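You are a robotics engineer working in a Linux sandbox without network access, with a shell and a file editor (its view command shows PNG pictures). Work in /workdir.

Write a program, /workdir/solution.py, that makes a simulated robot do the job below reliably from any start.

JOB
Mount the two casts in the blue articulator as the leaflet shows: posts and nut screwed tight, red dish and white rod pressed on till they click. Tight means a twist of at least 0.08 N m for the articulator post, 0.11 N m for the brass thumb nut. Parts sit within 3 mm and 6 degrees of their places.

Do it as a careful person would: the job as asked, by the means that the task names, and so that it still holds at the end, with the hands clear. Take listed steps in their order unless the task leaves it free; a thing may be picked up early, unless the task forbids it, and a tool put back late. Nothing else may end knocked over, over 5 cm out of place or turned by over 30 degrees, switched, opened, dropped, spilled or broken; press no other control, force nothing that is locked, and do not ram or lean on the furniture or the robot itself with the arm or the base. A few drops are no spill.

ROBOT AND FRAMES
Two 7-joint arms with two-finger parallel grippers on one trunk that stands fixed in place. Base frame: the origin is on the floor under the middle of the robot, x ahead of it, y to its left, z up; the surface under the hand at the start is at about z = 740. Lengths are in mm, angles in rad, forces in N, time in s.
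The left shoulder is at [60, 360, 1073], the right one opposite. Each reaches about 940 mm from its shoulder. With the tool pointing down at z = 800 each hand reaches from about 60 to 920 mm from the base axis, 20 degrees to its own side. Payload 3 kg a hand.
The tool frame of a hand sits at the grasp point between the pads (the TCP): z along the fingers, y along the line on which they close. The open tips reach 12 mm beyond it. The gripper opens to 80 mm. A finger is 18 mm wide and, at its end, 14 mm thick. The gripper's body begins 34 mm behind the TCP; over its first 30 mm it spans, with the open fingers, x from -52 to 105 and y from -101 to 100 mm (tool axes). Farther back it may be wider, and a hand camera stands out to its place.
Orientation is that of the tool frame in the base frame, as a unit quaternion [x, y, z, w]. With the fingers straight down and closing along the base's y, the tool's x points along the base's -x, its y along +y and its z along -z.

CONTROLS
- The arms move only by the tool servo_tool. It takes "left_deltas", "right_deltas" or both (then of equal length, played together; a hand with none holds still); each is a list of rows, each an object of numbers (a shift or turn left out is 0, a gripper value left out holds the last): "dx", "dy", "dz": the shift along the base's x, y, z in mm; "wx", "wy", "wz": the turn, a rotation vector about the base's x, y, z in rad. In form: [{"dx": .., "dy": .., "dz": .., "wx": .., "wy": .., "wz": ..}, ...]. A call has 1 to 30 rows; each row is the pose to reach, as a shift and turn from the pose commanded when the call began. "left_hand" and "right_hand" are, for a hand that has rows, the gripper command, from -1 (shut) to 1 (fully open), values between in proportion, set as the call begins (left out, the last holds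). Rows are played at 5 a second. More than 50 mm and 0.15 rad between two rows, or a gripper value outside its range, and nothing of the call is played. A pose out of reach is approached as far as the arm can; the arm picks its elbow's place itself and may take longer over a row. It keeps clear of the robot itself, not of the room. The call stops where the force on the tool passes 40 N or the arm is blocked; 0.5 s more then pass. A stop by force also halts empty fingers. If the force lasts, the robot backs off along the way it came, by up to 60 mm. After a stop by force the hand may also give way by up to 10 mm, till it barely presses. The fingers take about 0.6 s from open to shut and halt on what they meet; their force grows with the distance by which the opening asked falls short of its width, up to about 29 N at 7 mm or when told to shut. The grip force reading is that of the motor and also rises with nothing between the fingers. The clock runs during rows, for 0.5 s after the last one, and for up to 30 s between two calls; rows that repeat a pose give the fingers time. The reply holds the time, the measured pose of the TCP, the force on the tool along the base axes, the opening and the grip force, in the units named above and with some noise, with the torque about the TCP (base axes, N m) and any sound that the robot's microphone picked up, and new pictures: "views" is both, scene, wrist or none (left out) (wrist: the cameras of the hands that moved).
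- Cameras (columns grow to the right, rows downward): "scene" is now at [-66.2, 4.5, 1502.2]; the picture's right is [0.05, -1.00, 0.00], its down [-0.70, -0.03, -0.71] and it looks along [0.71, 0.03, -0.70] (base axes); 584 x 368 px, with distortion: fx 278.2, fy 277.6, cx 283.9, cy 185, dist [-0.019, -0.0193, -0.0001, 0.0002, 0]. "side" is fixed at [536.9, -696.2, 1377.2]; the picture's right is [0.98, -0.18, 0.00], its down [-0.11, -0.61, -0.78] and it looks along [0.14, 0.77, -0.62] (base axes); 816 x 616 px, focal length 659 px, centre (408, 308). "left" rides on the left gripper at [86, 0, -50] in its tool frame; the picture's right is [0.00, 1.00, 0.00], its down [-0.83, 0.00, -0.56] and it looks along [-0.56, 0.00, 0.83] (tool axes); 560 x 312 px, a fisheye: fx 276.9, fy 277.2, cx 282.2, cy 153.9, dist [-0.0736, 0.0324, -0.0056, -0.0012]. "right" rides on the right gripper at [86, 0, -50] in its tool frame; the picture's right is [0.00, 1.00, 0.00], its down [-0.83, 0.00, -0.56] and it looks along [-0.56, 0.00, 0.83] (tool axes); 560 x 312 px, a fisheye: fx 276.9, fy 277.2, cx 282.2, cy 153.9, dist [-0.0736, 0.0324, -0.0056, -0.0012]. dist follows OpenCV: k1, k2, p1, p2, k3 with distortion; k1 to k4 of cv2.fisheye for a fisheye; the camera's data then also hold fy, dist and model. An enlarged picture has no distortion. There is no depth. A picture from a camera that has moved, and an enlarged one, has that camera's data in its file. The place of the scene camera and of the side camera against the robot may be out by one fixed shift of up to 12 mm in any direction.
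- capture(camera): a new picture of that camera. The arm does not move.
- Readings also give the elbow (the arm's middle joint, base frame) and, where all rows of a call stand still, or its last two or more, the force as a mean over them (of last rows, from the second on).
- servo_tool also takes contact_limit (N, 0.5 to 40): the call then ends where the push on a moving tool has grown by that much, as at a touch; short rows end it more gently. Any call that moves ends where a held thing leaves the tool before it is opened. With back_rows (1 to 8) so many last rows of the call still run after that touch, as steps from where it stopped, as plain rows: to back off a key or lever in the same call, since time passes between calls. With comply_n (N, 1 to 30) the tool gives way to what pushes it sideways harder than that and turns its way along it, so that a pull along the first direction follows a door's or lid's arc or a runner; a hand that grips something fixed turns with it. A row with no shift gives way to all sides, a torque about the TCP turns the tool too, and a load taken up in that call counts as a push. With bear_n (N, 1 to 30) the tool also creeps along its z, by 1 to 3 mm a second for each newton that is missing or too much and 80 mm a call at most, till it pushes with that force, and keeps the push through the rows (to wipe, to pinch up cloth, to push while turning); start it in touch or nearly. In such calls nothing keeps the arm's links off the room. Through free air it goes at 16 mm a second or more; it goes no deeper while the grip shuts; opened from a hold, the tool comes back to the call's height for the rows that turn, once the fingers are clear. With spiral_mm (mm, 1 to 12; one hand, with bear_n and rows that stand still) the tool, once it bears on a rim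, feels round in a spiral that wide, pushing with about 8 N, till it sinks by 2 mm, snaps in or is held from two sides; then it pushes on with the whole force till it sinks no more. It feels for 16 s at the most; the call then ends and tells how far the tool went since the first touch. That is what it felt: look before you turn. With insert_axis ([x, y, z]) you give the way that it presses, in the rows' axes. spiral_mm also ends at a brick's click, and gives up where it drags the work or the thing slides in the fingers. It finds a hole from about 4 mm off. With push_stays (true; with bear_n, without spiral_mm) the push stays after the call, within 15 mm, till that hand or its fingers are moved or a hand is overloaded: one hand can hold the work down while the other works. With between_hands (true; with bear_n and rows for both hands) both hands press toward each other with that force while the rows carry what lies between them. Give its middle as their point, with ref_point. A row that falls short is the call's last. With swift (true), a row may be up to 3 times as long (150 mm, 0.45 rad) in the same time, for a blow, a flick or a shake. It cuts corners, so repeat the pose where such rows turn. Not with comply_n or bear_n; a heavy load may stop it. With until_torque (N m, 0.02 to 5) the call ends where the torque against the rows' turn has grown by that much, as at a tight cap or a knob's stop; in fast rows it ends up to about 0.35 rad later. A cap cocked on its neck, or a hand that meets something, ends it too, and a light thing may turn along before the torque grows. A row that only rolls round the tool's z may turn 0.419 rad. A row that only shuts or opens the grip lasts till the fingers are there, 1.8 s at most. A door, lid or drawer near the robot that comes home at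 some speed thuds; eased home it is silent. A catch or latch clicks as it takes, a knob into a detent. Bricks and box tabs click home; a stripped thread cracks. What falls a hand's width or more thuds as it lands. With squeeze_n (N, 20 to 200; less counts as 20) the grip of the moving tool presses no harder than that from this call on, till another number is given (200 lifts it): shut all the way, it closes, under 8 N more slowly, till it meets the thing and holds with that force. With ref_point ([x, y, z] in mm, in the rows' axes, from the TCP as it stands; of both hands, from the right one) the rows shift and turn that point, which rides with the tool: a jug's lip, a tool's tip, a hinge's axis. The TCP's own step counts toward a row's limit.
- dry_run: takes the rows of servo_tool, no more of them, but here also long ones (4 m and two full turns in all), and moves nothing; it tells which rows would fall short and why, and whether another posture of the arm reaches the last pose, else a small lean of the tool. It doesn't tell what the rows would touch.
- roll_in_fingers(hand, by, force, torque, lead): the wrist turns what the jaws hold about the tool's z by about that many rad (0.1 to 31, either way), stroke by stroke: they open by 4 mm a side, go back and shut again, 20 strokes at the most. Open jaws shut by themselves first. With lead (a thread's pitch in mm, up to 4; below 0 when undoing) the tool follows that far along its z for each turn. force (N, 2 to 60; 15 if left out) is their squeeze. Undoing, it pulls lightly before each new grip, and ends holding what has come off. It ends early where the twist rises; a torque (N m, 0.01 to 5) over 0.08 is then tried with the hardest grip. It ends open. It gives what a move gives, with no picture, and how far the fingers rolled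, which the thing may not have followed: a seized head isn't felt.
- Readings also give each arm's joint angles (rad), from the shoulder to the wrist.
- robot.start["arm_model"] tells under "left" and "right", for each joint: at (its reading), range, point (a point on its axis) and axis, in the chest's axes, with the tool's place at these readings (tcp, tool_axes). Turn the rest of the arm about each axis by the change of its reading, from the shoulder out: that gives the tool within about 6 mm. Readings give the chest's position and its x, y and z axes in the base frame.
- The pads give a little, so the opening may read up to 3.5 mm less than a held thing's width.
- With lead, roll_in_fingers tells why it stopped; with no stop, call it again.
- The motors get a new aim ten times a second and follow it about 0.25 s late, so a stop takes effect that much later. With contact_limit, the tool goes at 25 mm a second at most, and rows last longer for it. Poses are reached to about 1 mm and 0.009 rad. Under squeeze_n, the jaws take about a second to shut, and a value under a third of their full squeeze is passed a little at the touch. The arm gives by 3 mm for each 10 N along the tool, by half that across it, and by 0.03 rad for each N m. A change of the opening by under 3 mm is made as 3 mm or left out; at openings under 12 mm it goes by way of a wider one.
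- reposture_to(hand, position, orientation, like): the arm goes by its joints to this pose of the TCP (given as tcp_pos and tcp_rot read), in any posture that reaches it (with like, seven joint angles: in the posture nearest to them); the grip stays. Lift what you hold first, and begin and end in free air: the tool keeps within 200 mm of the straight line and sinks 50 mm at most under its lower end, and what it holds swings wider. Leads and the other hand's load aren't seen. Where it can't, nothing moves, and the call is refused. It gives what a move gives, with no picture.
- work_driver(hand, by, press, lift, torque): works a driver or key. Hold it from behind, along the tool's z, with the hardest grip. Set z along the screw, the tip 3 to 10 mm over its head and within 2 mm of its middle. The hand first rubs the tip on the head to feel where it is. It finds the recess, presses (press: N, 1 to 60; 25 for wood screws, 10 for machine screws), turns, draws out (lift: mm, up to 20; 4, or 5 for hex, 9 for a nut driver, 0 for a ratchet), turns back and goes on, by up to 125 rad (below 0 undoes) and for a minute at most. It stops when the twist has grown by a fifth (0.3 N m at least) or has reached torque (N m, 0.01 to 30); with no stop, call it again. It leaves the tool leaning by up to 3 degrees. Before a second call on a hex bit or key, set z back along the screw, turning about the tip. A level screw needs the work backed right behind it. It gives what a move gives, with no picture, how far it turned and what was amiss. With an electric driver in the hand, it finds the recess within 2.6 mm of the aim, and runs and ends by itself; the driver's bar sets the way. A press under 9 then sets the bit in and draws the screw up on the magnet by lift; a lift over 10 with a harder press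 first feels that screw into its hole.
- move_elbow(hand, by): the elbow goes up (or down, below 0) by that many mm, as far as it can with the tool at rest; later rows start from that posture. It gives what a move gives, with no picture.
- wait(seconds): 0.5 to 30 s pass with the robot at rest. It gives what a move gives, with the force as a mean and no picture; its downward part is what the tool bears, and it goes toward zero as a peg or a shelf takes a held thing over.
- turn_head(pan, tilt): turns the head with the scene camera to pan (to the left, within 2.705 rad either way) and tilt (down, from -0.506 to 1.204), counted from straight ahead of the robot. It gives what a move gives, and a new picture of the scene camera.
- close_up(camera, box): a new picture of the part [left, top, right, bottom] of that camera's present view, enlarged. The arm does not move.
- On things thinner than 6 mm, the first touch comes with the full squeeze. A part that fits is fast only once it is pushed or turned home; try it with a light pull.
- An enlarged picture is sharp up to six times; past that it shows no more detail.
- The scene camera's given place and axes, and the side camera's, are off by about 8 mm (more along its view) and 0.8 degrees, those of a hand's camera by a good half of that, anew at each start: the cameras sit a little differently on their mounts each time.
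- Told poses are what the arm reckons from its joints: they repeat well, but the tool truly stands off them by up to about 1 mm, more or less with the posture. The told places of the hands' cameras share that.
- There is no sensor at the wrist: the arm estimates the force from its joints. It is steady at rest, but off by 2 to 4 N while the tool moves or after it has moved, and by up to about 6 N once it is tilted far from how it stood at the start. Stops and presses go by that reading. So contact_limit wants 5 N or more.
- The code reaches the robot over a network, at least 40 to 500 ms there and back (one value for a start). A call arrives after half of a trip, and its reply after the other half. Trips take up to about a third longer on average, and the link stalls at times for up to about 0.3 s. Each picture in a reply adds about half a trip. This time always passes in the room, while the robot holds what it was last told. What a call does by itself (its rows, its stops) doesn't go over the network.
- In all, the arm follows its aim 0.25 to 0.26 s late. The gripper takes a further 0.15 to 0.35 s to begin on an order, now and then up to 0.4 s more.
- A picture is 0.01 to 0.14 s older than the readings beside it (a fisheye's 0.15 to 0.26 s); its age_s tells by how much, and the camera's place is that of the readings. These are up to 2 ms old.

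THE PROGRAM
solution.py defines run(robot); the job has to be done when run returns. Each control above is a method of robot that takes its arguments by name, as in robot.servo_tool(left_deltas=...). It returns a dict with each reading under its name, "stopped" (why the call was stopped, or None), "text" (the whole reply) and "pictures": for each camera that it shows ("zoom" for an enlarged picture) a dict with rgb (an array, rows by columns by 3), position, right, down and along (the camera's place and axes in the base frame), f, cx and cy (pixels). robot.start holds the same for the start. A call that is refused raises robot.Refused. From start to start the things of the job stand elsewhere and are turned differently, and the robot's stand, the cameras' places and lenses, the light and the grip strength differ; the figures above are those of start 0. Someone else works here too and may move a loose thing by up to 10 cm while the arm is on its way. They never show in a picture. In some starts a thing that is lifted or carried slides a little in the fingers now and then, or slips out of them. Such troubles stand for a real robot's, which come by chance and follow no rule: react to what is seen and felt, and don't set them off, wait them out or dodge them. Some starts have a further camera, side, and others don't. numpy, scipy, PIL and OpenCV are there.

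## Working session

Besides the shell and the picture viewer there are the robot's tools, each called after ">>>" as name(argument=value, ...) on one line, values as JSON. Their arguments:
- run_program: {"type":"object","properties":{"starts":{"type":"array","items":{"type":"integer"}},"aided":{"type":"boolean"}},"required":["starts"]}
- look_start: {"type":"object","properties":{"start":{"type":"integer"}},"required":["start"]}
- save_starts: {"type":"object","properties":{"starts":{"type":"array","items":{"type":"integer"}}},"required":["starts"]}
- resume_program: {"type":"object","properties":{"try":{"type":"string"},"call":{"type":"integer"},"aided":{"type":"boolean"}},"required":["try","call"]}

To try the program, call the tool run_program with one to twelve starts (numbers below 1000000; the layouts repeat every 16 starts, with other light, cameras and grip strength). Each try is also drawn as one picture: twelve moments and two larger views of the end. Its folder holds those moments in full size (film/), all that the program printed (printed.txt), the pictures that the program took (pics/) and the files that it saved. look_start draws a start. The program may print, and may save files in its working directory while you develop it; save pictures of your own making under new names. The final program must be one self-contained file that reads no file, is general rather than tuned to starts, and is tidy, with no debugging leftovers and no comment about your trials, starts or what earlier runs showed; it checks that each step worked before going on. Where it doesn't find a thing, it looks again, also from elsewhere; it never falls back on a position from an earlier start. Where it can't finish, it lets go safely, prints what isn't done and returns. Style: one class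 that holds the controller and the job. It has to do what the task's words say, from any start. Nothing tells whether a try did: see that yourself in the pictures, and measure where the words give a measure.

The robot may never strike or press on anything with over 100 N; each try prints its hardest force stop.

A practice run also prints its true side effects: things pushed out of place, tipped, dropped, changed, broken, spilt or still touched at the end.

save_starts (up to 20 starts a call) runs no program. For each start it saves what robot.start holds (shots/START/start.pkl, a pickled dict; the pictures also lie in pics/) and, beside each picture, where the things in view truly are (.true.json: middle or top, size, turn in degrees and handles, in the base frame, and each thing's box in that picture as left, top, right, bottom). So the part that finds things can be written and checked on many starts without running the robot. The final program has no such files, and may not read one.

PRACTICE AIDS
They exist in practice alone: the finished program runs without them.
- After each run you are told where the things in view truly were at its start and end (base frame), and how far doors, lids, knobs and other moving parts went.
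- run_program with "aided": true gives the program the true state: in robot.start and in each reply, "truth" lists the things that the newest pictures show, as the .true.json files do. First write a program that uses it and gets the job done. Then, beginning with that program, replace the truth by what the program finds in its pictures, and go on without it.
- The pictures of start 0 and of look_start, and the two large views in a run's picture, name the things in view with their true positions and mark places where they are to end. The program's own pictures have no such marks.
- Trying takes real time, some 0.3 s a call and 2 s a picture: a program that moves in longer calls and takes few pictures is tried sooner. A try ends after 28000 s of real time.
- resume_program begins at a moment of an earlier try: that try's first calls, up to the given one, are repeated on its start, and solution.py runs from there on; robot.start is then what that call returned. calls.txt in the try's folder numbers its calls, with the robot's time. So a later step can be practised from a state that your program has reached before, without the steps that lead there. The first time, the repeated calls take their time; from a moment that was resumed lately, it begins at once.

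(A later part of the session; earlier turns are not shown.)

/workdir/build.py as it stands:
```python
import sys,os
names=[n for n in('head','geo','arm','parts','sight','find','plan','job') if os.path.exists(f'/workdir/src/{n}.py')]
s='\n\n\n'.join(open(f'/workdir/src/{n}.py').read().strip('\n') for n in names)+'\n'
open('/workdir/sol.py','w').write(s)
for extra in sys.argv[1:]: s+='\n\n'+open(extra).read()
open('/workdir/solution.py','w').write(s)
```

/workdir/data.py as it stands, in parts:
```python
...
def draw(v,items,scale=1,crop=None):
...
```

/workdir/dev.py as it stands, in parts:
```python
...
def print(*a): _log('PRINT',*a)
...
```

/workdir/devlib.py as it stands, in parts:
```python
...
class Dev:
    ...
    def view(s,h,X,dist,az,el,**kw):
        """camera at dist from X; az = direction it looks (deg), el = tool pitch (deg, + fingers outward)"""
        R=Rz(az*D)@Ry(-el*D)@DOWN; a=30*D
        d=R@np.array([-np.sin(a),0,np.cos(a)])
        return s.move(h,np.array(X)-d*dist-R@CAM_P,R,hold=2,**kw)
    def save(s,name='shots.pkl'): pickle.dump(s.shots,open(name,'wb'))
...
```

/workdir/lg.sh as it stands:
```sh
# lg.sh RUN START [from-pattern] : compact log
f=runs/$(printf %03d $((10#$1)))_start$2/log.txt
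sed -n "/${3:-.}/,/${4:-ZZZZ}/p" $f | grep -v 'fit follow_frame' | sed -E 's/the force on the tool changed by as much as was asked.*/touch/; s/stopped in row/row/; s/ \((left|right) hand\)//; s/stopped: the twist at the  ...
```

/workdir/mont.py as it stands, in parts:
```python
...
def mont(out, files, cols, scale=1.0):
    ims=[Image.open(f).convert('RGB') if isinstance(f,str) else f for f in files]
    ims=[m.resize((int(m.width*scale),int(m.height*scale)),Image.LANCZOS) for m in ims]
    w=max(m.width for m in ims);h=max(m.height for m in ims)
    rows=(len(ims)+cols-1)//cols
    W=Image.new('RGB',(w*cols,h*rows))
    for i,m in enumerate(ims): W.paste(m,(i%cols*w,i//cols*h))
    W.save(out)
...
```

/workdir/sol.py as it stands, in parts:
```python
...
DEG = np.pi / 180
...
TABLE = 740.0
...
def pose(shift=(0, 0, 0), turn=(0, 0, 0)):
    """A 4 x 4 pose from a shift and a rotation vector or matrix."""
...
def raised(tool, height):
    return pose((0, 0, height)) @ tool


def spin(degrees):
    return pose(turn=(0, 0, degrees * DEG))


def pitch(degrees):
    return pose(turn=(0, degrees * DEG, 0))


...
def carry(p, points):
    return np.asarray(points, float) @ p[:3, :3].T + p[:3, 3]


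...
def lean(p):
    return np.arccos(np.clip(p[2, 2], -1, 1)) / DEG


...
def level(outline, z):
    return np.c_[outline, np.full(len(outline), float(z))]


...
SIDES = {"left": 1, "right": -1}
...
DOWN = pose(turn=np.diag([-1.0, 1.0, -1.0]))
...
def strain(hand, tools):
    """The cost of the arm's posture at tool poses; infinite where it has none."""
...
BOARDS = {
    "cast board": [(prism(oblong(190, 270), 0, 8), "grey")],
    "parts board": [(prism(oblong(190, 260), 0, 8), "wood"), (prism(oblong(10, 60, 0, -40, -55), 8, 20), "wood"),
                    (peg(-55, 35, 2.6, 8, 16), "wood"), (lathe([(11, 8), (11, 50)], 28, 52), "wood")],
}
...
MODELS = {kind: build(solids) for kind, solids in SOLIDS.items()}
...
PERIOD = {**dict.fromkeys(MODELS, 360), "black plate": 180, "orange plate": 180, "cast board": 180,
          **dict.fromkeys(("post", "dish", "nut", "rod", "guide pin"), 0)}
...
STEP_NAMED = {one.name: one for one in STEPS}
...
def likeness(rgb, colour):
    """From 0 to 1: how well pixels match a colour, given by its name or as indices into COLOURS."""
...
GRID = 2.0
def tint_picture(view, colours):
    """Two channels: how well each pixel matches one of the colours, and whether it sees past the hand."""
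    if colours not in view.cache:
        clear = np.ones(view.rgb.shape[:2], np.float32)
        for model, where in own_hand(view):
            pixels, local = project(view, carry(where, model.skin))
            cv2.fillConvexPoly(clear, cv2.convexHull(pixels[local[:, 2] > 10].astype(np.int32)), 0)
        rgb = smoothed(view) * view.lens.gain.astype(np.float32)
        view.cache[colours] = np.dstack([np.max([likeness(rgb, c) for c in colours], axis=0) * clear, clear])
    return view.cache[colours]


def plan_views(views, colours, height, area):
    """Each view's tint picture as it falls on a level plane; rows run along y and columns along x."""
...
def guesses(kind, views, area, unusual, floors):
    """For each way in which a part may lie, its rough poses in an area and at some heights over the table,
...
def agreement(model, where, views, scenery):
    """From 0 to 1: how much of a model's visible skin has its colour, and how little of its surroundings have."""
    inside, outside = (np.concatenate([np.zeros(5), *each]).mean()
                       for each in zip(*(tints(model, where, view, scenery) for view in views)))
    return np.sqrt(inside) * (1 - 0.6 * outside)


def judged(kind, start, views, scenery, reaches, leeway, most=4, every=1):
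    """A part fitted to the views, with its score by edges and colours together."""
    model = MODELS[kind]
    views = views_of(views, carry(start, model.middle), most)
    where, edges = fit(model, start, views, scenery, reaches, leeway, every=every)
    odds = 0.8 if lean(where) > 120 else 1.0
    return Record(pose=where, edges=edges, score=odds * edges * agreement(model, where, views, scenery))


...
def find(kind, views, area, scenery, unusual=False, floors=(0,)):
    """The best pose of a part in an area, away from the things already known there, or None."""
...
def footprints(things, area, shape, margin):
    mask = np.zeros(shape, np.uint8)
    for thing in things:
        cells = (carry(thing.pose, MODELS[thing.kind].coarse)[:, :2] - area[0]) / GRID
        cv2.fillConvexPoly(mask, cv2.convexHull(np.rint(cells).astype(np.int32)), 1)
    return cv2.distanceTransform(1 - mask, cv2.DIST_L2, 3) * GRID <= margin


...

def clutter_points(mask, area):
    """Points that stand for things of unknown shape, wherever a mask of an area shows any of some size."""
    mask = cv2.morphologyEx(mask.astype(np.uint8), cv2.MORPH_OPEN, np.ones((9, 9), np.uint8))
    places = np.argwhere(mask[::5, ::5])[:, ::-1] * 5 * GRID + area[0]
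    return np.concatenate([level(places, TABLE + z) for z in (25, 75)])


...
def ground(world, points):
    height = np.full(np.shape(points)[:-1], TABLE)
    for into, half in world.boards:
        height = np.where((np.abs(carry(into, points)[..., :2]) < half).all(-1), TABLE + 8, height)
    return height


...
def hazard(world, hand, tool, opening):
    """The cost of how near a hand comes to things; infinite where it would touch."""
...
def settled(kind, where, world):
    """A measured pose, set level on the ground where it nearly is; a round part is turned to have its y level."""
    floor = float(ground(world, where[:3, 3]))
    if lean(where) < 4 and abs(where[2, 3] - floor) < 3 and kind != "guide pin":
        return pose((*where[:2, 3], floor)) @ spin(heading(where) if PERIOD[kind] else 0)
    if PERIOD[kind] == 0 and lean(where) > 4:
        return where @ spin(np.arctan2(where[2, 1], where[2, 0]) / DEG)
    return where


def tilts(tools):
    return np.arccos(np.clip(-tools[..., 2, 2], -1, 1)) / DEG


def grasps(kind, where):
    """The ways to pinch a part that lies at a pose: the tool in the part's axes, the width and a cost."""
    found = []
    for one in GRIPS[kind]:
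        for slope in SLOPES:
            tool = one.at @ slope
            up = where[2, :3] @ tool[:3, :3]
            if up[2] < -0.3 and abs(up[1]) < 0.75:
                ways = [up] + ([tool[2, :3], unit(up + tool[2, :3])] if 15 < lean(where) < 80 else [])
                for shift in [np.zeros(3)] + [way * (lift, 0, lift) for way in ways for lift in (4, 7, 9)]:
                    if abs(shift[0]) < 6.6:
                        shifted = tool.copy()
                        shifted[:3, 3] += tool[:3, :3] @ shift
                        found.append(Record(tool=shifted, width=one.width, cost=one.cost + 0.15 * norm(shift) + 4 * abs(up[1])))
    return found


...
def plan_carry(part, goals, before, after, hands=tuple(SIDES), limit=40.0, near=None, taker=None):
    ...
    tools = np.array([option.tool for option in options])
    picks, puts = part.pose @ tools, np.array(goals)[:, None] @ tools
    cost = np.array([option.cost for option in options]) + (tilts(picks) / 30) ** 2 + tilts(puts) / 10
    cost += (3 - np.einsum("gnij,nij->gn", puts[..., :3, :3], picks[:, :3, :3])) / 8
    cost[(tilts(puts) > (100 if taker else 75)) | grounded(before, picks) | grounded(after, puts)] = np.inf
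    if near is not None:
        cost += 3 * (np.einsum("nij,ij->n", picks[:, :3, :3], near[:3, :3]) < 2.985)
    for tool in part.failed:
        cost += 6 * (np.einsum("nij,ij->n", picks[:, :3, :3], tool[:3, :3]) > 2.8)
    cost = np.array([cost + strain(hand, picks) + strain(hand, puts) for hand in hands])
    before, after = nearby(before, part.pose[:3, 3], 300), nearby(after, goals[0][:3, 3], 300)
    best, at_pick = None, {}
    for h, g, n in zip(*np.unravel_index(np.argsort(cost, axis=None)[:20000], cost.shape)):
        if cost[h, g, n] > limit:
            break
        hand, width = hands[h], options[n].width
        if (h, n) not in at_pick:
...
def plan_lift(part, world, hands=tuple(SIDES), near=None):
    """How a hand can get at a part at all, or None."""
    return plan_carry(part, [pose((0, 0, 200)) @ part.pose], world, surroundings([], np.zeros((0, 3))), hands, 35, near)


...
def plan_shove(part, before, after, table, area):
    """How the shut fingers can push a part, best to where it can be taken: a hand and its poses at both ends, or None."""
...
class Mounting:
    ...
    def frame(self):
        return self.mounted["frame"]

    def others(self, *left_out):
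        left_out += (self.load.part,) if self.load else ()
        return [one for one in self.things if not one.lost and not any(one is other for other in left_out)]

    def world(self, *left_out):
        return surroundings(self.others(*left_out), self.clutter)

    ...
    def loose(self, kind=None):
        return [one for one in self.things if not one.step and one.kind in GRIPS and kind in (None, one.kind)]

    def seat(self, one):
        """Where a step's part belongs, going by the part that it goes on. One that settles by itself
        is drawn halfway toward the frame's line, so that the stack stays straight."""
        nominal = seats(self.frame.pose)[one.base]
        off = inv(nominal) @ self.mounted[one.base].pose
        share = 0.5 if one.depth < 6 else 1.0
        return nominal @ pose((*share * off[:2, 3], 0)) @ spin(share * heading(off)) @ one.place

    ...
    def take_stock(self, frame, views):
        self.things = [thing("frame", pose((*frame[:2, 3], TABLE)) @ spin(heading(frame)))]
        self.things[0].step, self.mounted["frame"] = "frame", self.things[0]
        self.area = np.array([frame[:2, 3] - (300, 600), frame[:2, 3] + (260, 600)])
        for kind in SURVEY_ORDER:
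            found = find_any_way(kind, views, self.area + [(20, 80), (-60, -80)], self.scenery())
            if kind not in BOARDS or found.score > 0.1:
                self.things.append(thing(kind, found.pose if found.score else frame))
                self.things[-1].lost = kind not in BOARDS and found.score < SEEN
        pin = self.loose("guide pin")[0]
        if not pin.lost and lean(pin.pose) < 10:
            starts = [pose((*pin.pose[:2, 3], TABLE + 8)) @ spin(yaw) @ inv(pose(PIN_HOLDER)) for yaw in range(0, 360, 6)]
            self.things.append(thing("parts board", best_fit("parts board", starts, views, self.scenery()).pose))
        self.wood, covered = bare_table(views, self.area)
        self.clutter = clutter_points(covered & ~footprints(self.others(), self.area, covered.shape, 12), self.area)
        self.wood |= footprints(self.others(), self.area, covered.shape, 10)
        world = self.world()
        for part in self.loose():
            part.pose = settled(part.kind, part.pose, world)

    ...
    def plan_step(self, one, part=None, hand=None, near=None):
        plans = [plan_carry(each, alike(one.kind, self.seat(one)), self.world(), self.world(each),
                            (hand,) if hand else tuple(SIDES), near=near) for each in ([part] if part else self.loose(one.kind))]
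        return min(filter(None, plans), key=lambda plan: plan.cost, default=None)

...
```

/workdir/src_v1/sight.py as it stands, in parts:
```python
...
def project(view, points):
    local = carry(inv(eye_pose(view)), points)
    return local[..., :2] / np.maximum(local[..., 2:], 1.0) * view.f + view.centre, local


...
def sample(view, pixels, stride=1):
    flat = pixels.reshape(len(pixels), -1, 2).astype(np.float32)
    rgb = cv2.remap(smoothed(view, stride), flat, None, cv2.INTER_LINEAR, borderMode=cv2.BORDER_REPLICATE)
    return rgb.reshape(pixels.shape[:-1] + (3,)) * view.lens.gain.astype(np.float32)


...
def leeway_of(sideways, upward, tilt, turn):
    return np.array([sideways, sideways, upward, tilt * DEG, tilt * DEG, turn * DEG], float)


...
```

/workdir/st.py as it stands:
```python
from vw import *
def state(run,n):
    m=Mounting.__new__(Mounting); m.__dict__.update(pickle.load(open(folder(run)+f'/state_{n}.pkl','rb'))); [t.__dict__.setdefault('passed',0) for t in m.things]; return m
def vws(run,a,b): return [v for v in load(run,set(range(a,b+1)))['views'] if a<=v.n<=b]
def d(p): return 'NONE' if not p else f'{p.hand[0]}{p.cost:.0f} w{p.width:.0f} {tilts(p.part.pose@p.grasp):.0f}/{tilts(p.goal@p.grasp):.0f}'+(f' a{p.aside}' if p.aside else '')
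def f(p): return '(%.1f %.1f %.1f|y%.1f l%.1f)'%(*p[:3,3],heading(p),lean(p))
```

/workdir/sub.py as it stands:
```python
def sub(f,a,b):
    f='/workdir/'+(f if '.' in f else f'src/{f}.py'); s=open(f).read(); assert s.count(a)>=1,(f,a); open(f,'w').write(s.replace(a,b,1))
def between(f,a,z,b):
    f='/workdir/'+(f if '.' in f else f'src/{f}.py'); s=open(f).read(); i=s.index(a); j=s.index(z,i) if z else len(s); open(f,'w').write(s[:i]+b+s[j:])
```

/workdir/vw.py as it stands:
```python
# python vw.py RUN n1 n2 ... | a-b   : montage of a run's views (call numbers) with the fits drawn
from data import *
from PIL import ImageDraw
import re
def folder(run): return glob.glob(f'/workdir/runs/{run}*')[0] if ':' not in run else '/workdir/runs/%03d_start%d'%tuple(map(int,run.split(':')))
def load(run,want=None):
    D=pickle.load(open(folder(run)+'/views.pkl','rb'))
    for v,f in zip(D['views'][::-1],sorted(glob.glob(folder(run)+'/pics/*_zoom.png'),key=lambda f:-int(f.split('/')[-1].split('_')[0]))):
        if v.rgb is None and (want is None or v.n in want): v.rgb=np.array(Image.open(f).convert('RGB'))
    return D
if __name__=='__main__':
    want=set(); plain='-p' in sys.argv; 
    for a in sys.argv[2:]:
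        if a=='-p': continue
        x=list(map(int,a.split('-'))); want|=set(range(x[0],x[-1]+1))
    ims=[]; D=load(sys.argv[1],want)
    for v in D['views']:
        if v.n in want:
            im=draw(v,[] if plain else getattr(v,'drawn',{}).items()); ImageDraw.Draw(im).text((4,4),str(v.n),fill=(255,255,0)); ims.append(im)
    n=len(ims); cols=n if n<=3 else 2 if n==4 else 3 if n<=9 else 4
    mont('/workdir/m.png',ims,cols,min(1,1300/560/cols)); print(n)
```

```bash
cd /workdir && cat > t29.py <<'E'
from st import *
import resource
ims=[]
for run in ('20:22','20:28','20:31'):
    m=state(run,47); V=vws(run,0,47); V=V[3:9]+V[13:19] if len(V)==21 else V
    print(len(V),[v.n for v in V], V[0].lens.gain, V[-1].lens.gain)
    sc=[(MODELS[t.kind],t.pose) for t in m.things if t.kind not in BOARDS]
    area=m.area+[(20,80),(-60,-80)]
    for g in guesses('cast board',V,area,False,(0,)): print([f(x) for x in g[:3]])
    r=find('cast board',V,area,sc); print(r and (f(r.pose),r.edges,r.score))
    p=pose((700,{'20:22':315,'20:28':265,'20:31':311}[run],740)); r=judged('cast board',p,V,sc,(10,6,3,2),leeway_of(6,1,.2,10)); print(f(r.pose),r.edges,r.score)
    v=V[2]; ims.append(draw(v,[('cast board',r.pose)])); px=project(v,carry(r.pose,[(-80,0,8),(0,-100,8),(0,60,8)]))[0]; print(sample(v,px[:,None])[:,0])
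mont('m.png',ims,3,.75)
print(resource.getrusage(resource.RUSAGE_SELF).ru_maxrss/1e3)
E
python t29.py; sed -n '/^def likeness/,/^def /p' src/sight.py; grep -n "white_balance" -A12 src/sight.py | head -30; sed -n '/^PAINTS\|^COLOURS\|^TINTS/,/^}/p' src/*.py
```

```text
20 [8, 10, 12, 14, 16, 18, 20, 22, 24, 26, 28, 30, 33, 35, 37, 39, 41, 43, 45, 47] [1.02840909 1.         1.06470588] [1.         1.         1.05555556]
['(701.9 316.9 740.0|y0.0 l0.0)', '(697.8 317.0 740.0|y5.5 l0.0)', '(700.9 316.2 740.0|y174.5 l0.0)']
('(700.6 317.2 738.7|y-180.0 l0.3)', 0.6393459024036721, np.float64(0.41648135926776))
(700.6 317.2 738.9|y0.0 l0.2) 0.6373634220322508 0.21972950857703127
[[148.09091 161.      170.35294]
 [167.63069 182.      193.77646]
 [163.51704 178.      189.51764]]
20 [8, 10, 12, 14, 16, 18, 20, 22, 24, 26, 28, 30, 33, 35, 37, 39, 41, 43, 45, 47] [0.96449704 1.         1.08666667] [0.99346405 1.         1.07801418]
['(701.9 266.4 740.0|y0.0 l0.0)', '(697.8 264.6 740.0|y5.5 l0.0)', '(701.0 265.7 740.0|y174.5 l0.0)']
('(699.8 265.8 738.8|y179.7 l0.4)', 0.5890024706161633, np.float64(0.3063675297159543))
(699.7 265.6 739.1|y-0.3 l0.2) 0.5849667751792259 0.05216806289018254
[[149.49704 162.      169.52   ]
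 [163.      176.      186.90668]
 [159.14201 173.      184.73334]]
20 [8, 10, 12, 14, 16, 18, 20, 22, 24, 26, 28, 30, 33, 35, 37, 39, 41, 43, 45, 47] [0.97326203 1.         1.08982036] [0.94318182 1.         1.12162162]
['(685.1 310.3 740.0|y0.0 l0.0)', '(683.0 310.5 740.0|y5.5 l0.0)', '(688.2 309.6 740.0|y174.5 l0.0)']
('(684.1 312.9 739.1|y-178.6 l1.0)', 0.5700427938440706, np.float64(0.5094856329787175))
(704.1 313.2 739.8|y1.5 l0.8) 0.24779713225334665 0.16582206059504656
[[182.      168.      116.61078]
 [143.06952 152.      162.38324]
 [124.57754 135.      142.76646]]
275.228
def likeness(rgb, colour):
    """From 0 to 1: how well pixels match a colour, given by its name or as indices into COLOURS."""
    row = np.array(COLOURS[colour] if isinstance(colour, str) else np.array(list(COLOURS.values()))[colour], np.float32)
    mean_a, mean_b, spread_a, spread_b, link, dark, bright = np.moveaxis(row, -1, 0)
    logs = np.log(rgb + 12)
    a, b = (logs[..., 0] - logs[..., 1] - mean_a) / spread_a, (logs[..., 2] - logs[..., 1] - mean_b) / spread_b
    value = rgb.max(-1)
    distance = (a * a + b * b - 2 * link * a * b) / (1 - link * link) + ((value - np.clip(value, dark, bright)) / 12) ** 2
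    return 1 / (1 + (distance / 5) ** 3)


# ---------------------------------------------------------------- fitting shapes to edges

def edges_near(view, places, along, reach, outward=None, colour=None):
208:def white_balance(view):
209-    """Gains that make the hand's own white shell grey."""
210-    shell = carry(view.told @ inv(CAMERA), [(22, y, z) for y in range(-40, 41, 5) for z in (-44, -47, -50)])
211-    pixels = project(view, shell)[0]
212-    white = np.median(sample(view, pixels[in_picture(view, pixels), None], 2).reshape(-1, 3) / view.lens.gain, axis=0)
213-    return white[1] / white
COLOURS = {
    "none": (0, 0, 9, 9, 0, 0, 300),
    "steel": (0, 0, 9, 9, 0, 0, 300),
    "black": (0.03, -0.04, 0.075, 0.1, -0.7, 0, 85),
    "white": (0.03, -0.03, 0.035, 0.05, -0.6, 130, 300),
    "blue": (-0.44, 0.37, 0.17, 0.14, -0.9, 0, 300),
    "red": (0.85, -0.04, 0.17, 0.08, 0, 0, 300),
    "orange": (0.44, -0.69, 0.055, 0.1, -0.5, 90, 300),
    "yellow": (0.07, -0.35, 0.025, 0.06, -0.3, 70, 300),
    "green": (-0.15, -0.09, 0.04, 0.035, 0, 60, 300),
    "purple": (0.33, 0.54, 0.09, 0.12, 0.3, 0, 300),
    "brass": (0.24, -0.73, 0.08, 0.13, -0.75, 30, 170),
    "wood": (0.19, -0.31, 0.045, 0.07, -0.8, 50, 300),
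    "grey": (-0.07, 0.05, 0.04, 0.04, -0.6, 60, 220),
}
```

View /workdir/m.png

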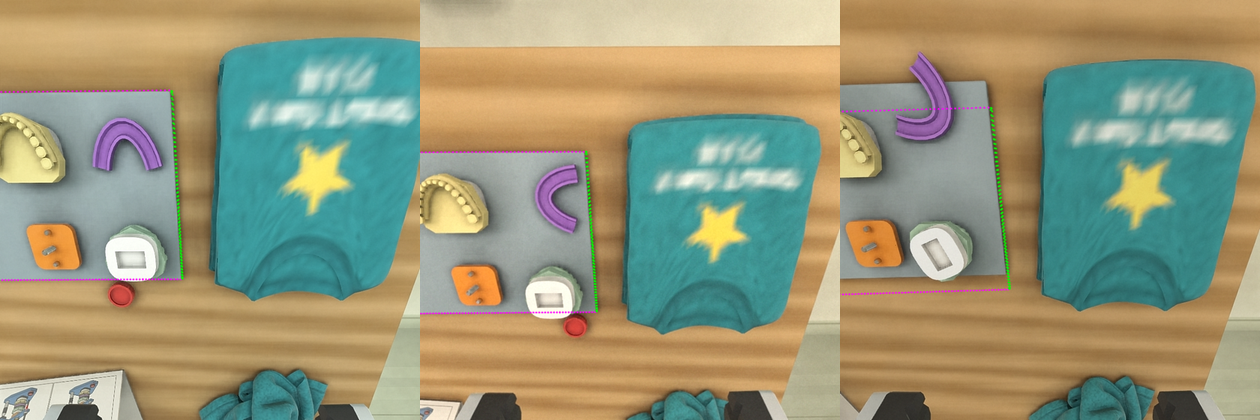

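```bash
cd /workdir && ./lg.sh 20 17 '#323 place' '#411' | grep -v "fit likeliest\|fit refit\|creep short" | cut -c1-150 | head -50; ./lg.sh 20 22 'place red dish' 'place lower' | grep -v "fit likeliest\|fit refit" | cut -c1-170 | head -14;  ./lg.sh 20 28 '#204 place red dish' | grep "take\|creep\|PRINT\|measure" | cut -c1-170 | head -40
```

```text
 1152 #323 place white rod
 1152 #323 hand_over white rod rod
 1152 #323 make_way rod
 1152 #323 relay rod
 1198 fit measure rod 2 0.37/0.25 (697.1 -59.5 755.2|y-34.9 l90.0) d [1.1 0.5 1.4]
 1198 fit measure rod 1 0.00/0.00 (697.1 -59.6 755.3|y-35.0 l90.0) d [ 0.1 -0.1 -0.1]
 1198 PRINT white rod: the rod isn't where it was
 1198 #328 place white rod
 1198 #328 search rod
 1216 FOUND (730.1 -24.5 755.1|y-43.9 l90.0) mid [714. -9. 755.] []
 1216 #335 hand_over white rod rod
 1216 #335 make_way rod
 1216 #335 relay rod
 1262 fit measure rod 2 0.62/0.55 (730.8 -26.1 755.0|y-44.5 l89.8) d [-0.1 -0.6 -1.7]
 1262 fit measure rod 1 0.45/0.38 (730.8 -26.0 755.0|y-44.5 l89.9) d [-0. 0.1 0.1]
 1262 #341 take rod right cost14.8 (714.9 -11.0 764.1|y46 t22.0) -> (612.4 -14.3 754.6|y-0 t8.0) open60 aside0
 1272 width 43.4
 1274 #345 set_down 
 1280 held [ 0.3 0.4 -0.2] [-0.4 -0. 0.3]
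 1282 #349 servo {cl5.5} [612.4 -14. 754.5] F [ 1. 1. -1.] w 43.4 | row 13: touch
 1290 PRINT white rod: a part had to be moved first
 1290 #351 place white rod
 1300 CHECK bow (0.6 0.7 0.0|y-0.9 l0.5) nominal (-0.2 0.8 0.0|y-0.8 l0.5)
 1314 fit measure rod 2 0.64/0.57 (607.2 -35.3 746.1|y89.4 l89.5) d [0.9 0.8 0.9]
 1314 fit measure rod 1 0.78/0.72 (607.2 -35.6 746.3|y94.0 l89.0) d [-0.2 0. -0.3]
 1314 PRINT white rod: found no way to take it
 1314 #360 place white rod
 1314 #360 hand_over white rod rod
 1314 #360 make_way rod
 1314 #360 relay rod
 1361 fit measure rod 2 0.69/0.65 (606.4 -34.1 746.4|y-87.9 l89.7) d [ 0.3 -0.8 1.2]
 1361 fit measure rod 1 0.77/0.74 (606.3 -34.1 746.2|y-88.0 l89.6) d [-0.1 -0.1 -0. ]
 1361 #366 take rod left cost2.2 (606.5 -5.1 755.5|y-90 t0.3) -> (727.9 328.8 764.0|y-90 t0.0) open30 aside0
 1370 width 12.6
 1372 #370 set_down 
 1385 held [ 0.1 0.1 -0.4] [-0. -0.3 0. ]
 1394 PRINT white rod: a part had to be moved first
 1394 #377 place white rod
 1402 CHECK bow (1.0 0.5 0.1|y-0.8 l0.2) nominal (0.3 0.6 0.1|y-0.7 l0.2)
 1412 fit measure rod 2 0.47/0.40 (727.3 299.6 754.1|y88.9 l89.8) d [ 0.9 0.6 -0.2]
 1412 fit measure rod 1 0.59/0.51 (727.2 299.4 754.4|y96.6 l90.1) d [-0.2 0.1 -0.2]
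 1412 PRINT white rod: found no way to take it
 1412 #386 place white rod
 1412 #386 hand_over white rod rod
 1412 #386 make_way rod
 1412 #386 relay rod
 1454 fit measure rod 2 0.63/0.56 (727.3 299.7 754.1|y-90.6 l89.9) d [-0. -0. 0.1]
 1454 fit measure rod 1 0.70/0.63 (727.3 299.7 754.1|y-90.6 l89.9) d [-0. -0. -0.]
 1454 #391 take rod left cost2.2 (727.2 328.7 763.2|y-90 t0.1) -> (727.9 424.8 764.0|y-90 t0.0) open30 aside0
 1462 width 12.6
 555 #171 place red dish
 570 fit measure dish 2 0.48/0.44 (815.5 372.1 740.0|y-0.1 l0.4) d [ 0. -1. 0.]
 570 fit measure dish 1 0.49/0.44 (815.7 371.9 739.9|y-0.1 l0.3) d [ 0.2 -0.1 -0.1]
 570 #176 take dish left cost5.1 (815.5 372.1 756.0|y-45 t0.0) -> (636.5 81.2 773.9|y-45 t0.0) open48 aside0
 572 #178 servo {cl7.0} [815.8 371.4 760.6] F [ 0. -0. 1.] w 48.4 | row 15: touch
 575 creep short 4.6 (815.8 371.4 760.6|y-45 t0.2)
 578 PRINT red dish: the fingers didn't get hold of the dish
 578 #180 place red dish
 602 fit measure dish 2 0.47/0.40 (816.0 371.9 740.1|y0.3 l0.6) d [ 0.5 -0.2 0.1]
 602 fit measure dish 1 0.51/0.44 (815.6 371.7 739.8|y0.3 l0.3) d [-0.4 -0.1 -0.2]
 602 #189 take dish left cost7.1 (816.0 371.9 756.0|y180 t0.0) -> (635.9 81.2 774.1|y-150 t0.0) open48 aside0
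 608 creep short 0.1 (815.9 372.2 756.1|y-180 t0.4)
 610 width 30.0
 622 creep short -0.1 (635.2 81.6 792.0|y-150 t0.5)
 783 fit measure dish 2 0.43/0.37 (815.6 370.2 739.9|y-0.9 l0.5) d [ 1.1 -0.2 -0.1]
 783 fit measure dish 1 0.46/0.39 (815.4 369.9 739.8|y-0.9 l0.2) d [-0.1 -0.4 -0.2]
 783 #209 take dish left cost20.1 (815.6 370.2 756.0|y-120 t10.0) -> (622.3 14.9 774.1|y-86 t10.0) open71 aside14
 796 creep short 5.4 (827.9 364.3 761.3|y-120 t10.2)
 798 PRINT red dish: the fingers didn't get hold of the dish
 829 fit measure dish 2 0.46/0.40 (815.5 370.1 740.1|y-0.5 l0.2) d [-0. -0.2 0.1]
 829 fit measure dish 1 0.47/0.39 (815.4 369.8 739.9|y-0.5 l0.2) d [-0.1 -0.3 -0.1]
 829 #222 take dish left cost25.9 (815.5 370.1 756.0|y-120 t10.0) -> (621.9 15.1 773.9|y-86 t10.0) open71 aside14
 838 creep short 5.4 (828.1 363.9 761.3|y-120 t9.6)
 840 PRINT red dish: the fingers didn't get hold of the dish
 863 fit measure dish 2 0.46/0.40 (815.6 370.2 739.6|y-0.4 l0.3) d [ 0.1 0.2 -0.4]
 863 fit measure dish 1 0.47/0.40 (815.5 370.1 739.4|y-0.4 l0.1) d [-0.1 -0.1 -0.2]
 863 #235 take dish left cost32.2 (815.6 370.2 756.0|y-120 t10.0) -> (621.9 15.0 773.8|y-86 t10.0) open71 aside14
 872 creep short 5.6 (828.3 364.2 761.5|y-120 t10.0)
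 874 PRINT red dish: the fingers didn't get hold of the dish
 896 fit measure dish 2 0.46/0.39 (815.5 370.2 739.8|y1.3 l0.3) d [-0.1 0. -0.2]
 896 fit measure dish 1 0.46/0.39 (815.3 370.1 739.6|y1.3 l0.2) d [-0.2 -0.2 -0.2]
 896 #248 take dish left cost38.1 (815.5 370.2 756.0|y-120 t10.0) -> (621.8 15.0 773.7|y-86 t10.0) open71 aside14
 905 creep short 5.2 (828.2 363.4 761.2|y-120 t9.6)
 908 PRINT red dish: the fingers didn't get hold of the dish
 927 fit measure upper cast 2 0.57/0.54 (754.3 353.5 748.2|y-0.2 l0.3) d [-0.4 -0.1 -0.5]
 927 fit measure upper cast 1 0.58/0.55 (754.3 353.5 747.9|y-0.2 l0.3) d [ 0. 0. -0.2]
 927 #257 take upper cast left cost2.6 (754.4 353.2 792.2|y-0 t0.3) -> (572.9 95.0 783.7|y0 t0.0) open68 aside0
 934 creep short 0.3 (754.8 353.1 792.5|y-0 t0.3)
 949 creep short 2.9 (573.0 94.2 784.4|y0 t0.2)
 953 PRINT red dish: a part had to be moved first
 974 fit measure dish 2 0.44/0.37 (815.7 369.9 740.2|y-1.7 l0.2) d [ 0.1 -0.3 0.2]
 974 fit measure dish 1 0.50/0.42 (815.7 370.4 739.9|y-21.4 l0.3) d [-0.1 0.4 -0.4]
 974 #277 take dish left cost8.7 (815.7 369.9 756.0|y105 t0.0) -> (621.9 15.0 773.8|y19 t0.0) open48 aside0
 981 creep short 4.2 (816.0 370.2 760.2|y105 t0.1)
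 984 PRINT red dish: the fingers didn't get hold of the dish
 1008 fit measure dish 2 0.47/0.39 (815.4 370.3 739.8|y2.1 l0.3) d [-0.2 0.4 -0.2]
 1008 fit measure dish 1 0.49/0.41 (815.4 369.9 739.6|y-11.5 l0.1) d [ 0.1 -0.4 -0.3]
 1008 #290 take dish left cost9.5 (815.4 370.3 756.0|y-90 t0.0) -> (622.0 14.7 773.8|y-86 t0.0) open71 aside14
 1015 creep short 4.2 (829.5 369.5 760.2|y-90 t0.1)
 1018 PRINT red dish: the fingers didn't get hold of the dish
 1040 fit measure dish 2 0.50/0.42 (815.6 370.3 739.9|y0.6 l0.2) d [ 0.2 -0. -0.1]
 1040 fit measure dish 1 0.53/0.45 (815.6 370.5 739.4|y0.6 l0.2) d [-0. 0.2 -0.4]
 1040 #303 take dish left cost14.5 (815.6 370.3 756.0|y90 t22.0) -> (621.9 14.8 773.8|y64 t22.0) open71 aside-14
 1047 creep short 6.8 (830.0 372.4 762.5|y90 t21.9)
```

```bash
cd /workdir && cat > t30.py <<'E'
from st import *
m=state('20:17',377); one=STEP_NAMED['white rod']; p=m.loose('rod')[0]
print(f(p.pose), d(m.plan_step(one)))
q=pose((727.3,299.6,754.1))@spin(90)@pitch(90)
for dz in (0,0.5,0.9):
  for tilt in (90,89.5,90.5):
    p.pose=settled('rod',pose((727.3,299.6,754.1+dz))@spin(90)@pitch(tilt),m.world(p)); print(dz,tilt,[d(m.plan_step(one,p,h)) for h in SIDES])
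m=state('20:17',323); p=m.loose('rod')[0]; print(f(p.pose),[ (t.kind,f(t.pose)) for t in m.things if t.kind in('guide pin','parts board','frame')])
S=m.seat(one); W=m.world(p)
for h in SIDES:
  for tilt in (22,35,46,57,68):
    print(h,tilt,[ '%.0f'%min(99,min(strain(h,T)+hazard(W,h,T,23) for T in [S@pose((0,0,29))@spin(az)@pitch(half+sg*tilt)@DOWN@spin(r) for half in (0,) for sg in (-1,) for r in (rr,)])) for rr in (0,180) for az in range(-180,180,30)])
E
python t30.py
```

```text
(727.9 299.7 755.0|y90.0 l90.0) l10 w14 22/68
0 90 ['NONE', 'NONE']
0 89.5 ['NONE', 'NONE']
0 90.5 ['NONE', 'NONE']
0.5 90 ['NONE', 'NONE']
0.5 89.5 ['l10 w14 21/68', 'NONE']
0.5 90.5 ['NONE', 'NONE']
0.9 90 ['l10 w14 22/68', 'NONE']
0.9 89.5 ['l10 w14 43/46', 'NONE']
0.9 90.5 ['l10 w14 23/68', 'NONE']
(697.9 -60.7 754.1|y-35.5 l89.6) [('frame', '(679.8 131.4 739.0|y-0.6 l0.0)'), ('guide pin', '(778.1 -53.1 747.8|y-0.8 l0.1)'), ('parts board', '(750.6 -105.0 738.1|y0.0 l0.3)')]
left 22 ['99', '2', '0', '0', '0', '0', '0', '0', '1', '99', '99', '99', '99', '2', '0', '1', '99', '99', '0', '0', '0', '0', '2', '99']
left 35 ['99', '99', '0', '0', '0', '0', '99', '1', '99', '99', '99', '99', '99', '99', '0', '0', '1', '99', '0', '0', '0', '1', '99', '99']
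left 46 ['99', '99', '1', '0', '0', '1', '99', '2', '99', '99', '99', '99', '99', '99', '1', '0', '0', '99', '0', '0', '0', '3', '99', '99']
left 57 ['99', '99', '4', '0', '0', '99', '99', '99', '99', '99', '99', '99', '99', '99', '3', '1', '0', '99', '7', '0', '0', '99', '99', '99']
left 68 ['99', '99', '99', '2', '1', '99', '99', '99', '99', '99', '99', '99', '99', '99', '99', '99', '1', '99', '99', '99', '1', '99', '99', '99']
right 22 ['99', '99', '99', '99', '99', '99', '3', '1', '2', '5', '99', '99', '99', '99', '99', '99', '99', '99', '3', '1', '99', '99', '99', '99']
right 35 ['99', '99', '99', '99', '99', '99', '99', '0', '0', '2', '99', '99', '99', '99', '99', '99', '99', '99', '1', '0', '99', '4', '99', '99']
right 46 ['99', '99', '99', '99', '99', '99', '99', '0', '0', '1', '99', '99', '99', '99', '99', '99', '99', '99', '0', '0', '99', '2', '99', '99']
right 57 ['99', '99', '99', '99', '99', '7', '99', '2', '0', '1', '99', '99', '99', '99', '99', '99', '99', '5', '5', '2', '99', '2', '99', '99']
right 68 ['99', '99', '99', '99', '99', '99', '99', '99', '1', '3', '99', '99', '99', '99', '99', '99', '99', '99', '99', '99', '99', '99', '99', '99']
```

```bash
cd /workdir && cat > e.py <<'E'
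from sub import *
sub('find','''    odds = 0.8 if lean(where) > 120 else 1.0
    return Record(pose=where, edges=edges, score=odds * edges * agreement(model, where, views, scenery))''','''    colours = 1.0 if kind in BOARDS else agreement(model, where, views, scenery)
    return Record(pose=where, edges=edges, score=edges * colours * (0.8 if lean(where) > 120 else 1.0))''')
between('find','def clutter_points',None,'''def clutter_points(views, mask, area):
    """Points that stand for things of unknown shape: over a mask of an area, wherever no view sees past to the ground."""
    layers = []
    for height in (0, 20, 40, 58, 75):
        mask = mask & (plan_views(views, ("wood", "grey"), TABLE + height, area).max(0)[..., 0] < 0.4 if height else True)
        solid = cv2.morphologyEx(cv2.medianBlur(mask.astype(np.uint8), 7), cv2.MORPH_OPEN, np.ones((9, 9), np.uint8))
        layers.append(level(np.argwhere(solid[::5, ::5])[:, ::-1] * 5 * GRID + area[0], TABLE + height))
    return np.concatenate(layers[1:])
''')
sub('job','clutter_points(covered &','clutter_points(views, covered &')
sub('job','found.score > 0.1:\n                self.things.append','found.score > 0.2:\n                self.things.append')
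sub('plan','''    if PERIOD[kind] == 0 and lean(where) > 4:
        return where @ spin(np.arctan2(where[2, 1], where[2, 0]) / DEG)
    return where''','''    points = carry(where, MODELS[kind].coarse)
    over = (points[:, 2] - ground(world, points)).min()
    if lean(where) > 4 and -3 < over < 0:
        where = raised(where, -over)
    if PERIOD[kind] == 0 and lean(where) > 4:
        return where @ spin(np.arctan2(where[2, 1], where[2, 0]) / DEG)
    return where''')
sub('plan','for lift in (4, 7, 9)]','for lift in (4, 7, 9, 10.3)]')
sub('plan','cost += 6 * (np.einsum','cost += 10 * (np.einsum')
E
python e.py; python build.py dev.py; cat > t31.py <<'E'
from st import *
import time
ims=[]
for run in sys.argv[1:]:
    m=state(run,47); V=vws(run,0,47); V=V[2:8]+V[12:18]; old=m.clutter; t=time.time()
    m.take_stock(m.frame.pose,V); print(run,len(old),len(m.clutter),[(t.kind,f(t.pose)) for t in m.things if t.kind in BOARDS or t.lost],time.time()-t)
    pickle.dump((m.things,m.clutter,m.wood),open(f'stock{run[3:]}.pkl','wb'))
    im=np.zeros((*m.wood.shape,3),np.uint8); im[m.wood]=(90,60,30)
    for p in old: cv2.circle(im,tuple(((p[:2]-m.area[0])/GRID).astype(int)),2,(0,0,200),-1)
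    for p in m.clutter: cv2.circle(im,tuple(((p[:2]-m.area[0])/GRID).astype(int)),2,(0,int((p[2]-740)*3.3),0),-1)
    for t in m.things:
        for p in carry(t.pose,MODELS[t.kind].coarse): cv2.circle(im,tuple(((p[:2]-m.area[0])/GRID).astype(int)),0,(255,255,255) if t.kind not in BOARDS else (120,120,120))
    ims.append(np.rot90(im[::-1]))
Image.fromarray(np.concatenate([np.concatenate(ims[:2],1),np.concatenate(ims[2:],1)],0)).save('m.png')
import resource; print(resource.getrusage(resource.RUSAGE_SELF).ru_maxrss/1e3)
E
python t31.py 20:20 20:22 20:28 20:17
```

```text
20:20 2136 1623 [('cast board', '(699.5 164.7 737.9|y-0.1 l0.2)'), ('parts board', '(702.9 -303.2 738.8|y0.3 l0.1)')] 26.035834550857544
20:22 2010 1720 [('cast board', '(701.0 316.9 738.9|y180.0 l0.3)'), ('parts board', '(696.0 -141.9 738.5|y-3.4 l0.3)')] 19.062207221984863
20:28 2176 1599 [('cast board', '(700.1 265.4 738.6|y-0.0 l0.3)'), ('parts board', '(699.2 -204.0 739.0|y-0.0 l0.3)')] 20.9743549823761
20:17 2288 1749 [('cast board', '(749.1 366.1 738.4|y-0.0 l0.1)'), ('parts board', '(750.6 -105.0 738.1|y0.0 l0.3)')] 20.16535520553589
600.78
```

View /workdir/m.png

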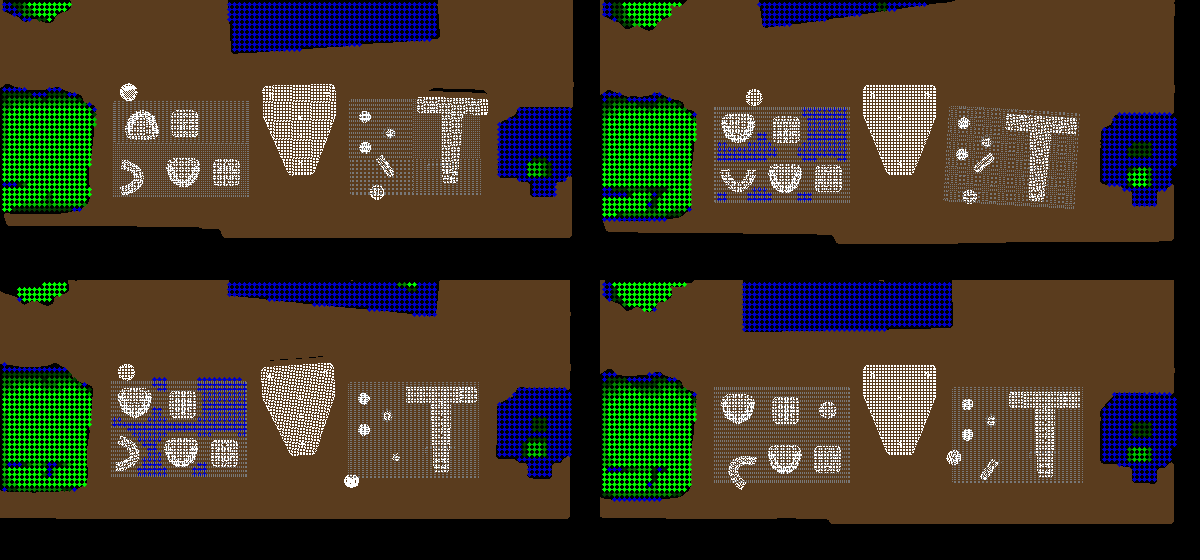

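```bash
cd /workdir && grep -n "cache" src/*.py | grep -v "^src/head"; cat > e.py <<'E'
from sub import *
sub('find','''    if colours not in view.cache:''','''    if view.cache.get("colours") != colours:''')
sub('find','''        view.cache[colours] = np.dstack([np.max([likeness(rgb, c) for c in colours], axis=0) * clear, clear])
    return view.cache[colours]''','''        view.cache.update(colours=colours, tint=np.dstack([np.max([likeness(rgb, c) for c in colours], axis=0) * clear, clear]))
    return view.cache["tint"]''')
between('find','def clutter_points',None,'''def clutter_points(views, mask, area, back):
    """Points that stand for things of unknown shape: over a mask of an area, wherever no view sees past to the wood.
    Beyond an x, where the leaflet stands, they may be tall."""
    layers = []
    for height in (20, 45, 75, 130, 190):
        mask = mask & (plan_views(views, ("wood",), TABLE + height, area).max(0)[..., 0] < 0.4)
        solid = cv2.morphologyEx(cv2.medianBlur(mask.astype(np.uint8), 7), cv2.MORPH_OPEN, np.ones((9, 9), np.uint8))
        places = np.argwhere(solid[::5, ::5])[:, ::-1] * 5 * GRID + area[0]
        layers.append(level(places[(places[:, 0] > back) | (height < 100)], TABLE + height))
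    return np.concatenate(layers)
''')
sub('job','''        self.clutter = clutter_points(views, covered & ~footprints(self.others(), self.area, covered.shape, 12), self.area)''','''        covered &= ~footprints(self.others(), self.area, covered.shape, 12)
        self.clutter = clutter_points(views, covered, self.area, frame[0, 3] + 125)''')
E
python e.py; python build.py dev.py; sed -i 's/int((p\[2\]-740)\*3.3),0)/int(min(p[2]-740,75)*3.3),0) if p[2]<830 else (255,0,0)/' t31.py; python t31.py 20:20 20:22 20:28 20:17
```

```text
src/find.py:8:    if colours not in view.cache:
src/find.py:14:        view.cache[colours] = np.dstack([np.max([likeness(rgb, c) for c in colours], axis=0) * clear, clear])
src/find.py:15:    return view.cache[colours]
src/find.py:63:    @cache
src/sight.py:11:                  told=told_pose(picture), eye=np.array(picture["position"]), lens=lens, opening=opening, carried=[], cache={})
src/sight.py:50:    if stride not in view.cache:
src/sight.py:51:        view.cache[stride] = cv2.GaussianBlur(view.rgb, (0, 0), 0.8 * stride)
src/sight.py:52:    return view.cache[stride]
20:20 2136 3681 [('cast board', '(699.5 164.7 737.9|y-0.1 l0.2)'), ('parts board', '(702.9 -303.2 738.8|y0.3 l0.1)')] 24.78917169570923
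20:22 2010 2454 [('cast board', '(701.0 316.9 738.9|y180.0 l0.3)'), ('parts board', '(696.0 -141.9 738.5|y-3.4 l0.3)')] 18.724393367767334
20:28 2176 2835 [('cast board', '(700.1 265.4 738.6|y-0.0 l0.3)'), ('parts board', '(699.2 -204.0 739.0|y-0.0 l0.3)')] 20.418590545654297
20:17 2288 4000 [('cast board', '(749.1 366.1 738.4|y-0.0 l0.1)'), ('parts board', '(750.6 -105.0 738.1|y0.0 l0.3)')] 19.46553087234497
263.96
```

View /workdir/m.png

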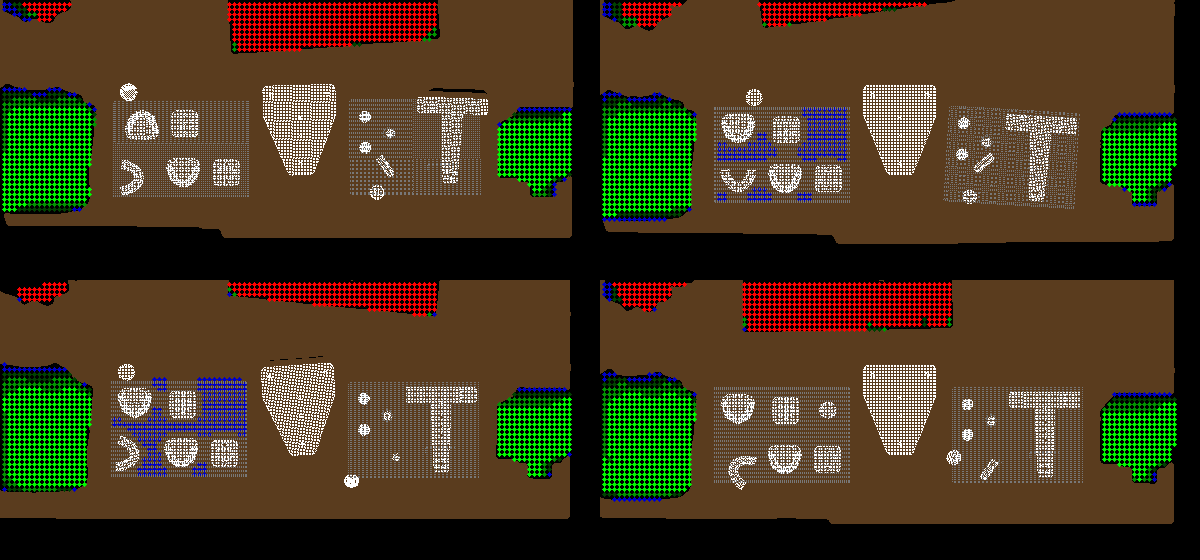

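```bash
cd /workdir; cat > t32.py <<'E'
from st import *
import time
rng=np.random.default_rng(0)
for run,n in (('20:20',153),('20:22',171),('20:28',204)):
    m=state(run,n); th,m.clutter,m.wood=pickle.load(open(f'stock{run[3:]}.pkl','rb'))
    m.things=[t for t in m.things if t.kind not in BOARDS]+[t for t in th if t.kind in BOARDS]
    one=STEP_NAMED['red dish']; p=m.loose('dish')[0]; p0=p.pose; print(run,f(p0)); g=m.loose('upper cast')[0]
    for k in range(4):
        p.pose=pose((*rng.normal(0,1,2),0))@p0 if k else p0; pl=m.plan_step(one); W=m.world(g); pl2=plan_lift(p,W)
        table=ndimage.binary_erosion(ndimage.binary_fill_holes(m.wood),iterations=8); s=plan_shove(p,m.world(),m.world(p),table,m.area) if k<2 else 0
        print('  ',d(pl),pl and f(p.pose@pl.grasp@DOWN),'| without green',d(pl2),pl2 and f(p.pose@pl2.grasp@DOWN),'| shove',s and ((s.end-s.start)[:2,3].round(),tilts(s.start)))
E
python t32.py; grep -n "take dish\|relay\|shove" runs/017_start4/log.txt | head -5 | cut -c1-160
```

```text
20:20 (812.0 268.8 738.8|y-135.9 l5.7)
   NONE None | without green NONE None | shove None
   NONE None | without green NONE None | shove None
   NONE None | without green NONE None | shove 0
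   NONE None | without green NONE None | shove 0
20:22 (815.5 373.1 740.0|y0.0 l0.0)
   l4 w32 0/0 (815.5 373.1 757.3|y0.0 l0.0) | without green l3 w32 10/10 (815.5 373.1 756.0|y0.0 l10.0) | shove (array([ 15., -83.]), np.float64(0.0))
   l4 w32 0/0 (816.8 374.0 757.3|y0.0 l0.0) | without green l3 w32 10/10 (816.8 374.0 756.0|y0.0 l10.0) | shove (array([32., 55.]), np.float64(27.999999999999968))
   l4 w32 0/0 (814.8 371.8 757.3|y0.0 l0.0) | without green l3 w32 10/10 (814.8 371.8 756.0|y0.0 l10.0) | shove 0
   l4 w32 0/0 (814.9 373.1 757.3|y0.0 l0.0) | without green l3 w32 10/10 (814.9 373.1 756.0|y0.0 l10.0) | shove 0
20:28 (814.4 370.5 740.0|y0.0 l0.0)
   l4 w32 0/0 (814.4 370.5 757.3|y0.0 l0.0) | without green l4 w32 10/10 (814.4 370.5 756.0|y-15.0 l10.0) | shove (array([11., 63.]), np.float64(0.0))
   l5 w32 0/0 (812.1 370.2 757.3|y0.0 l0.0) | without green l5 w32 0/0 (812.1 370.2 757.3|y0.0 l0.0) | shove (array([11., 63.]), np.float64(0.0))
   l5 w32 0/0 (813.2 369.7 757.3|y0.0 l0.0) | without green l5 w32 10/10 (813.2 369.7 757.3|y-15.0 l10.0) | shove 0
   l5 w32 0/0 (813.9 370.1 757.3|y0.0 l0.0) | without green l4 w32 10/10 (813.9 370.1 756.0|y-15.0 l10.0) | shove 0
94:   544 #172 relay black plate
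125:   691 #222 take dish left cost7.6 (813.3 271.3 756.0|y0 t0.0) -> (581.3 -78.6 774.0|y2 t0.0) open48 aside0
144:   784 #262 take dish left cost9.2 (869.5 218.9 756.0|y180 t22.0) -> (580.9 -78.7 773.6|y-178 t22.0) open48 aside0
254:  1133 #402 relay bow
290:    if plan_lift(part, self.world()) and (self.relay(part) or self.hand_over(part) or self.carry_off(part)):
```

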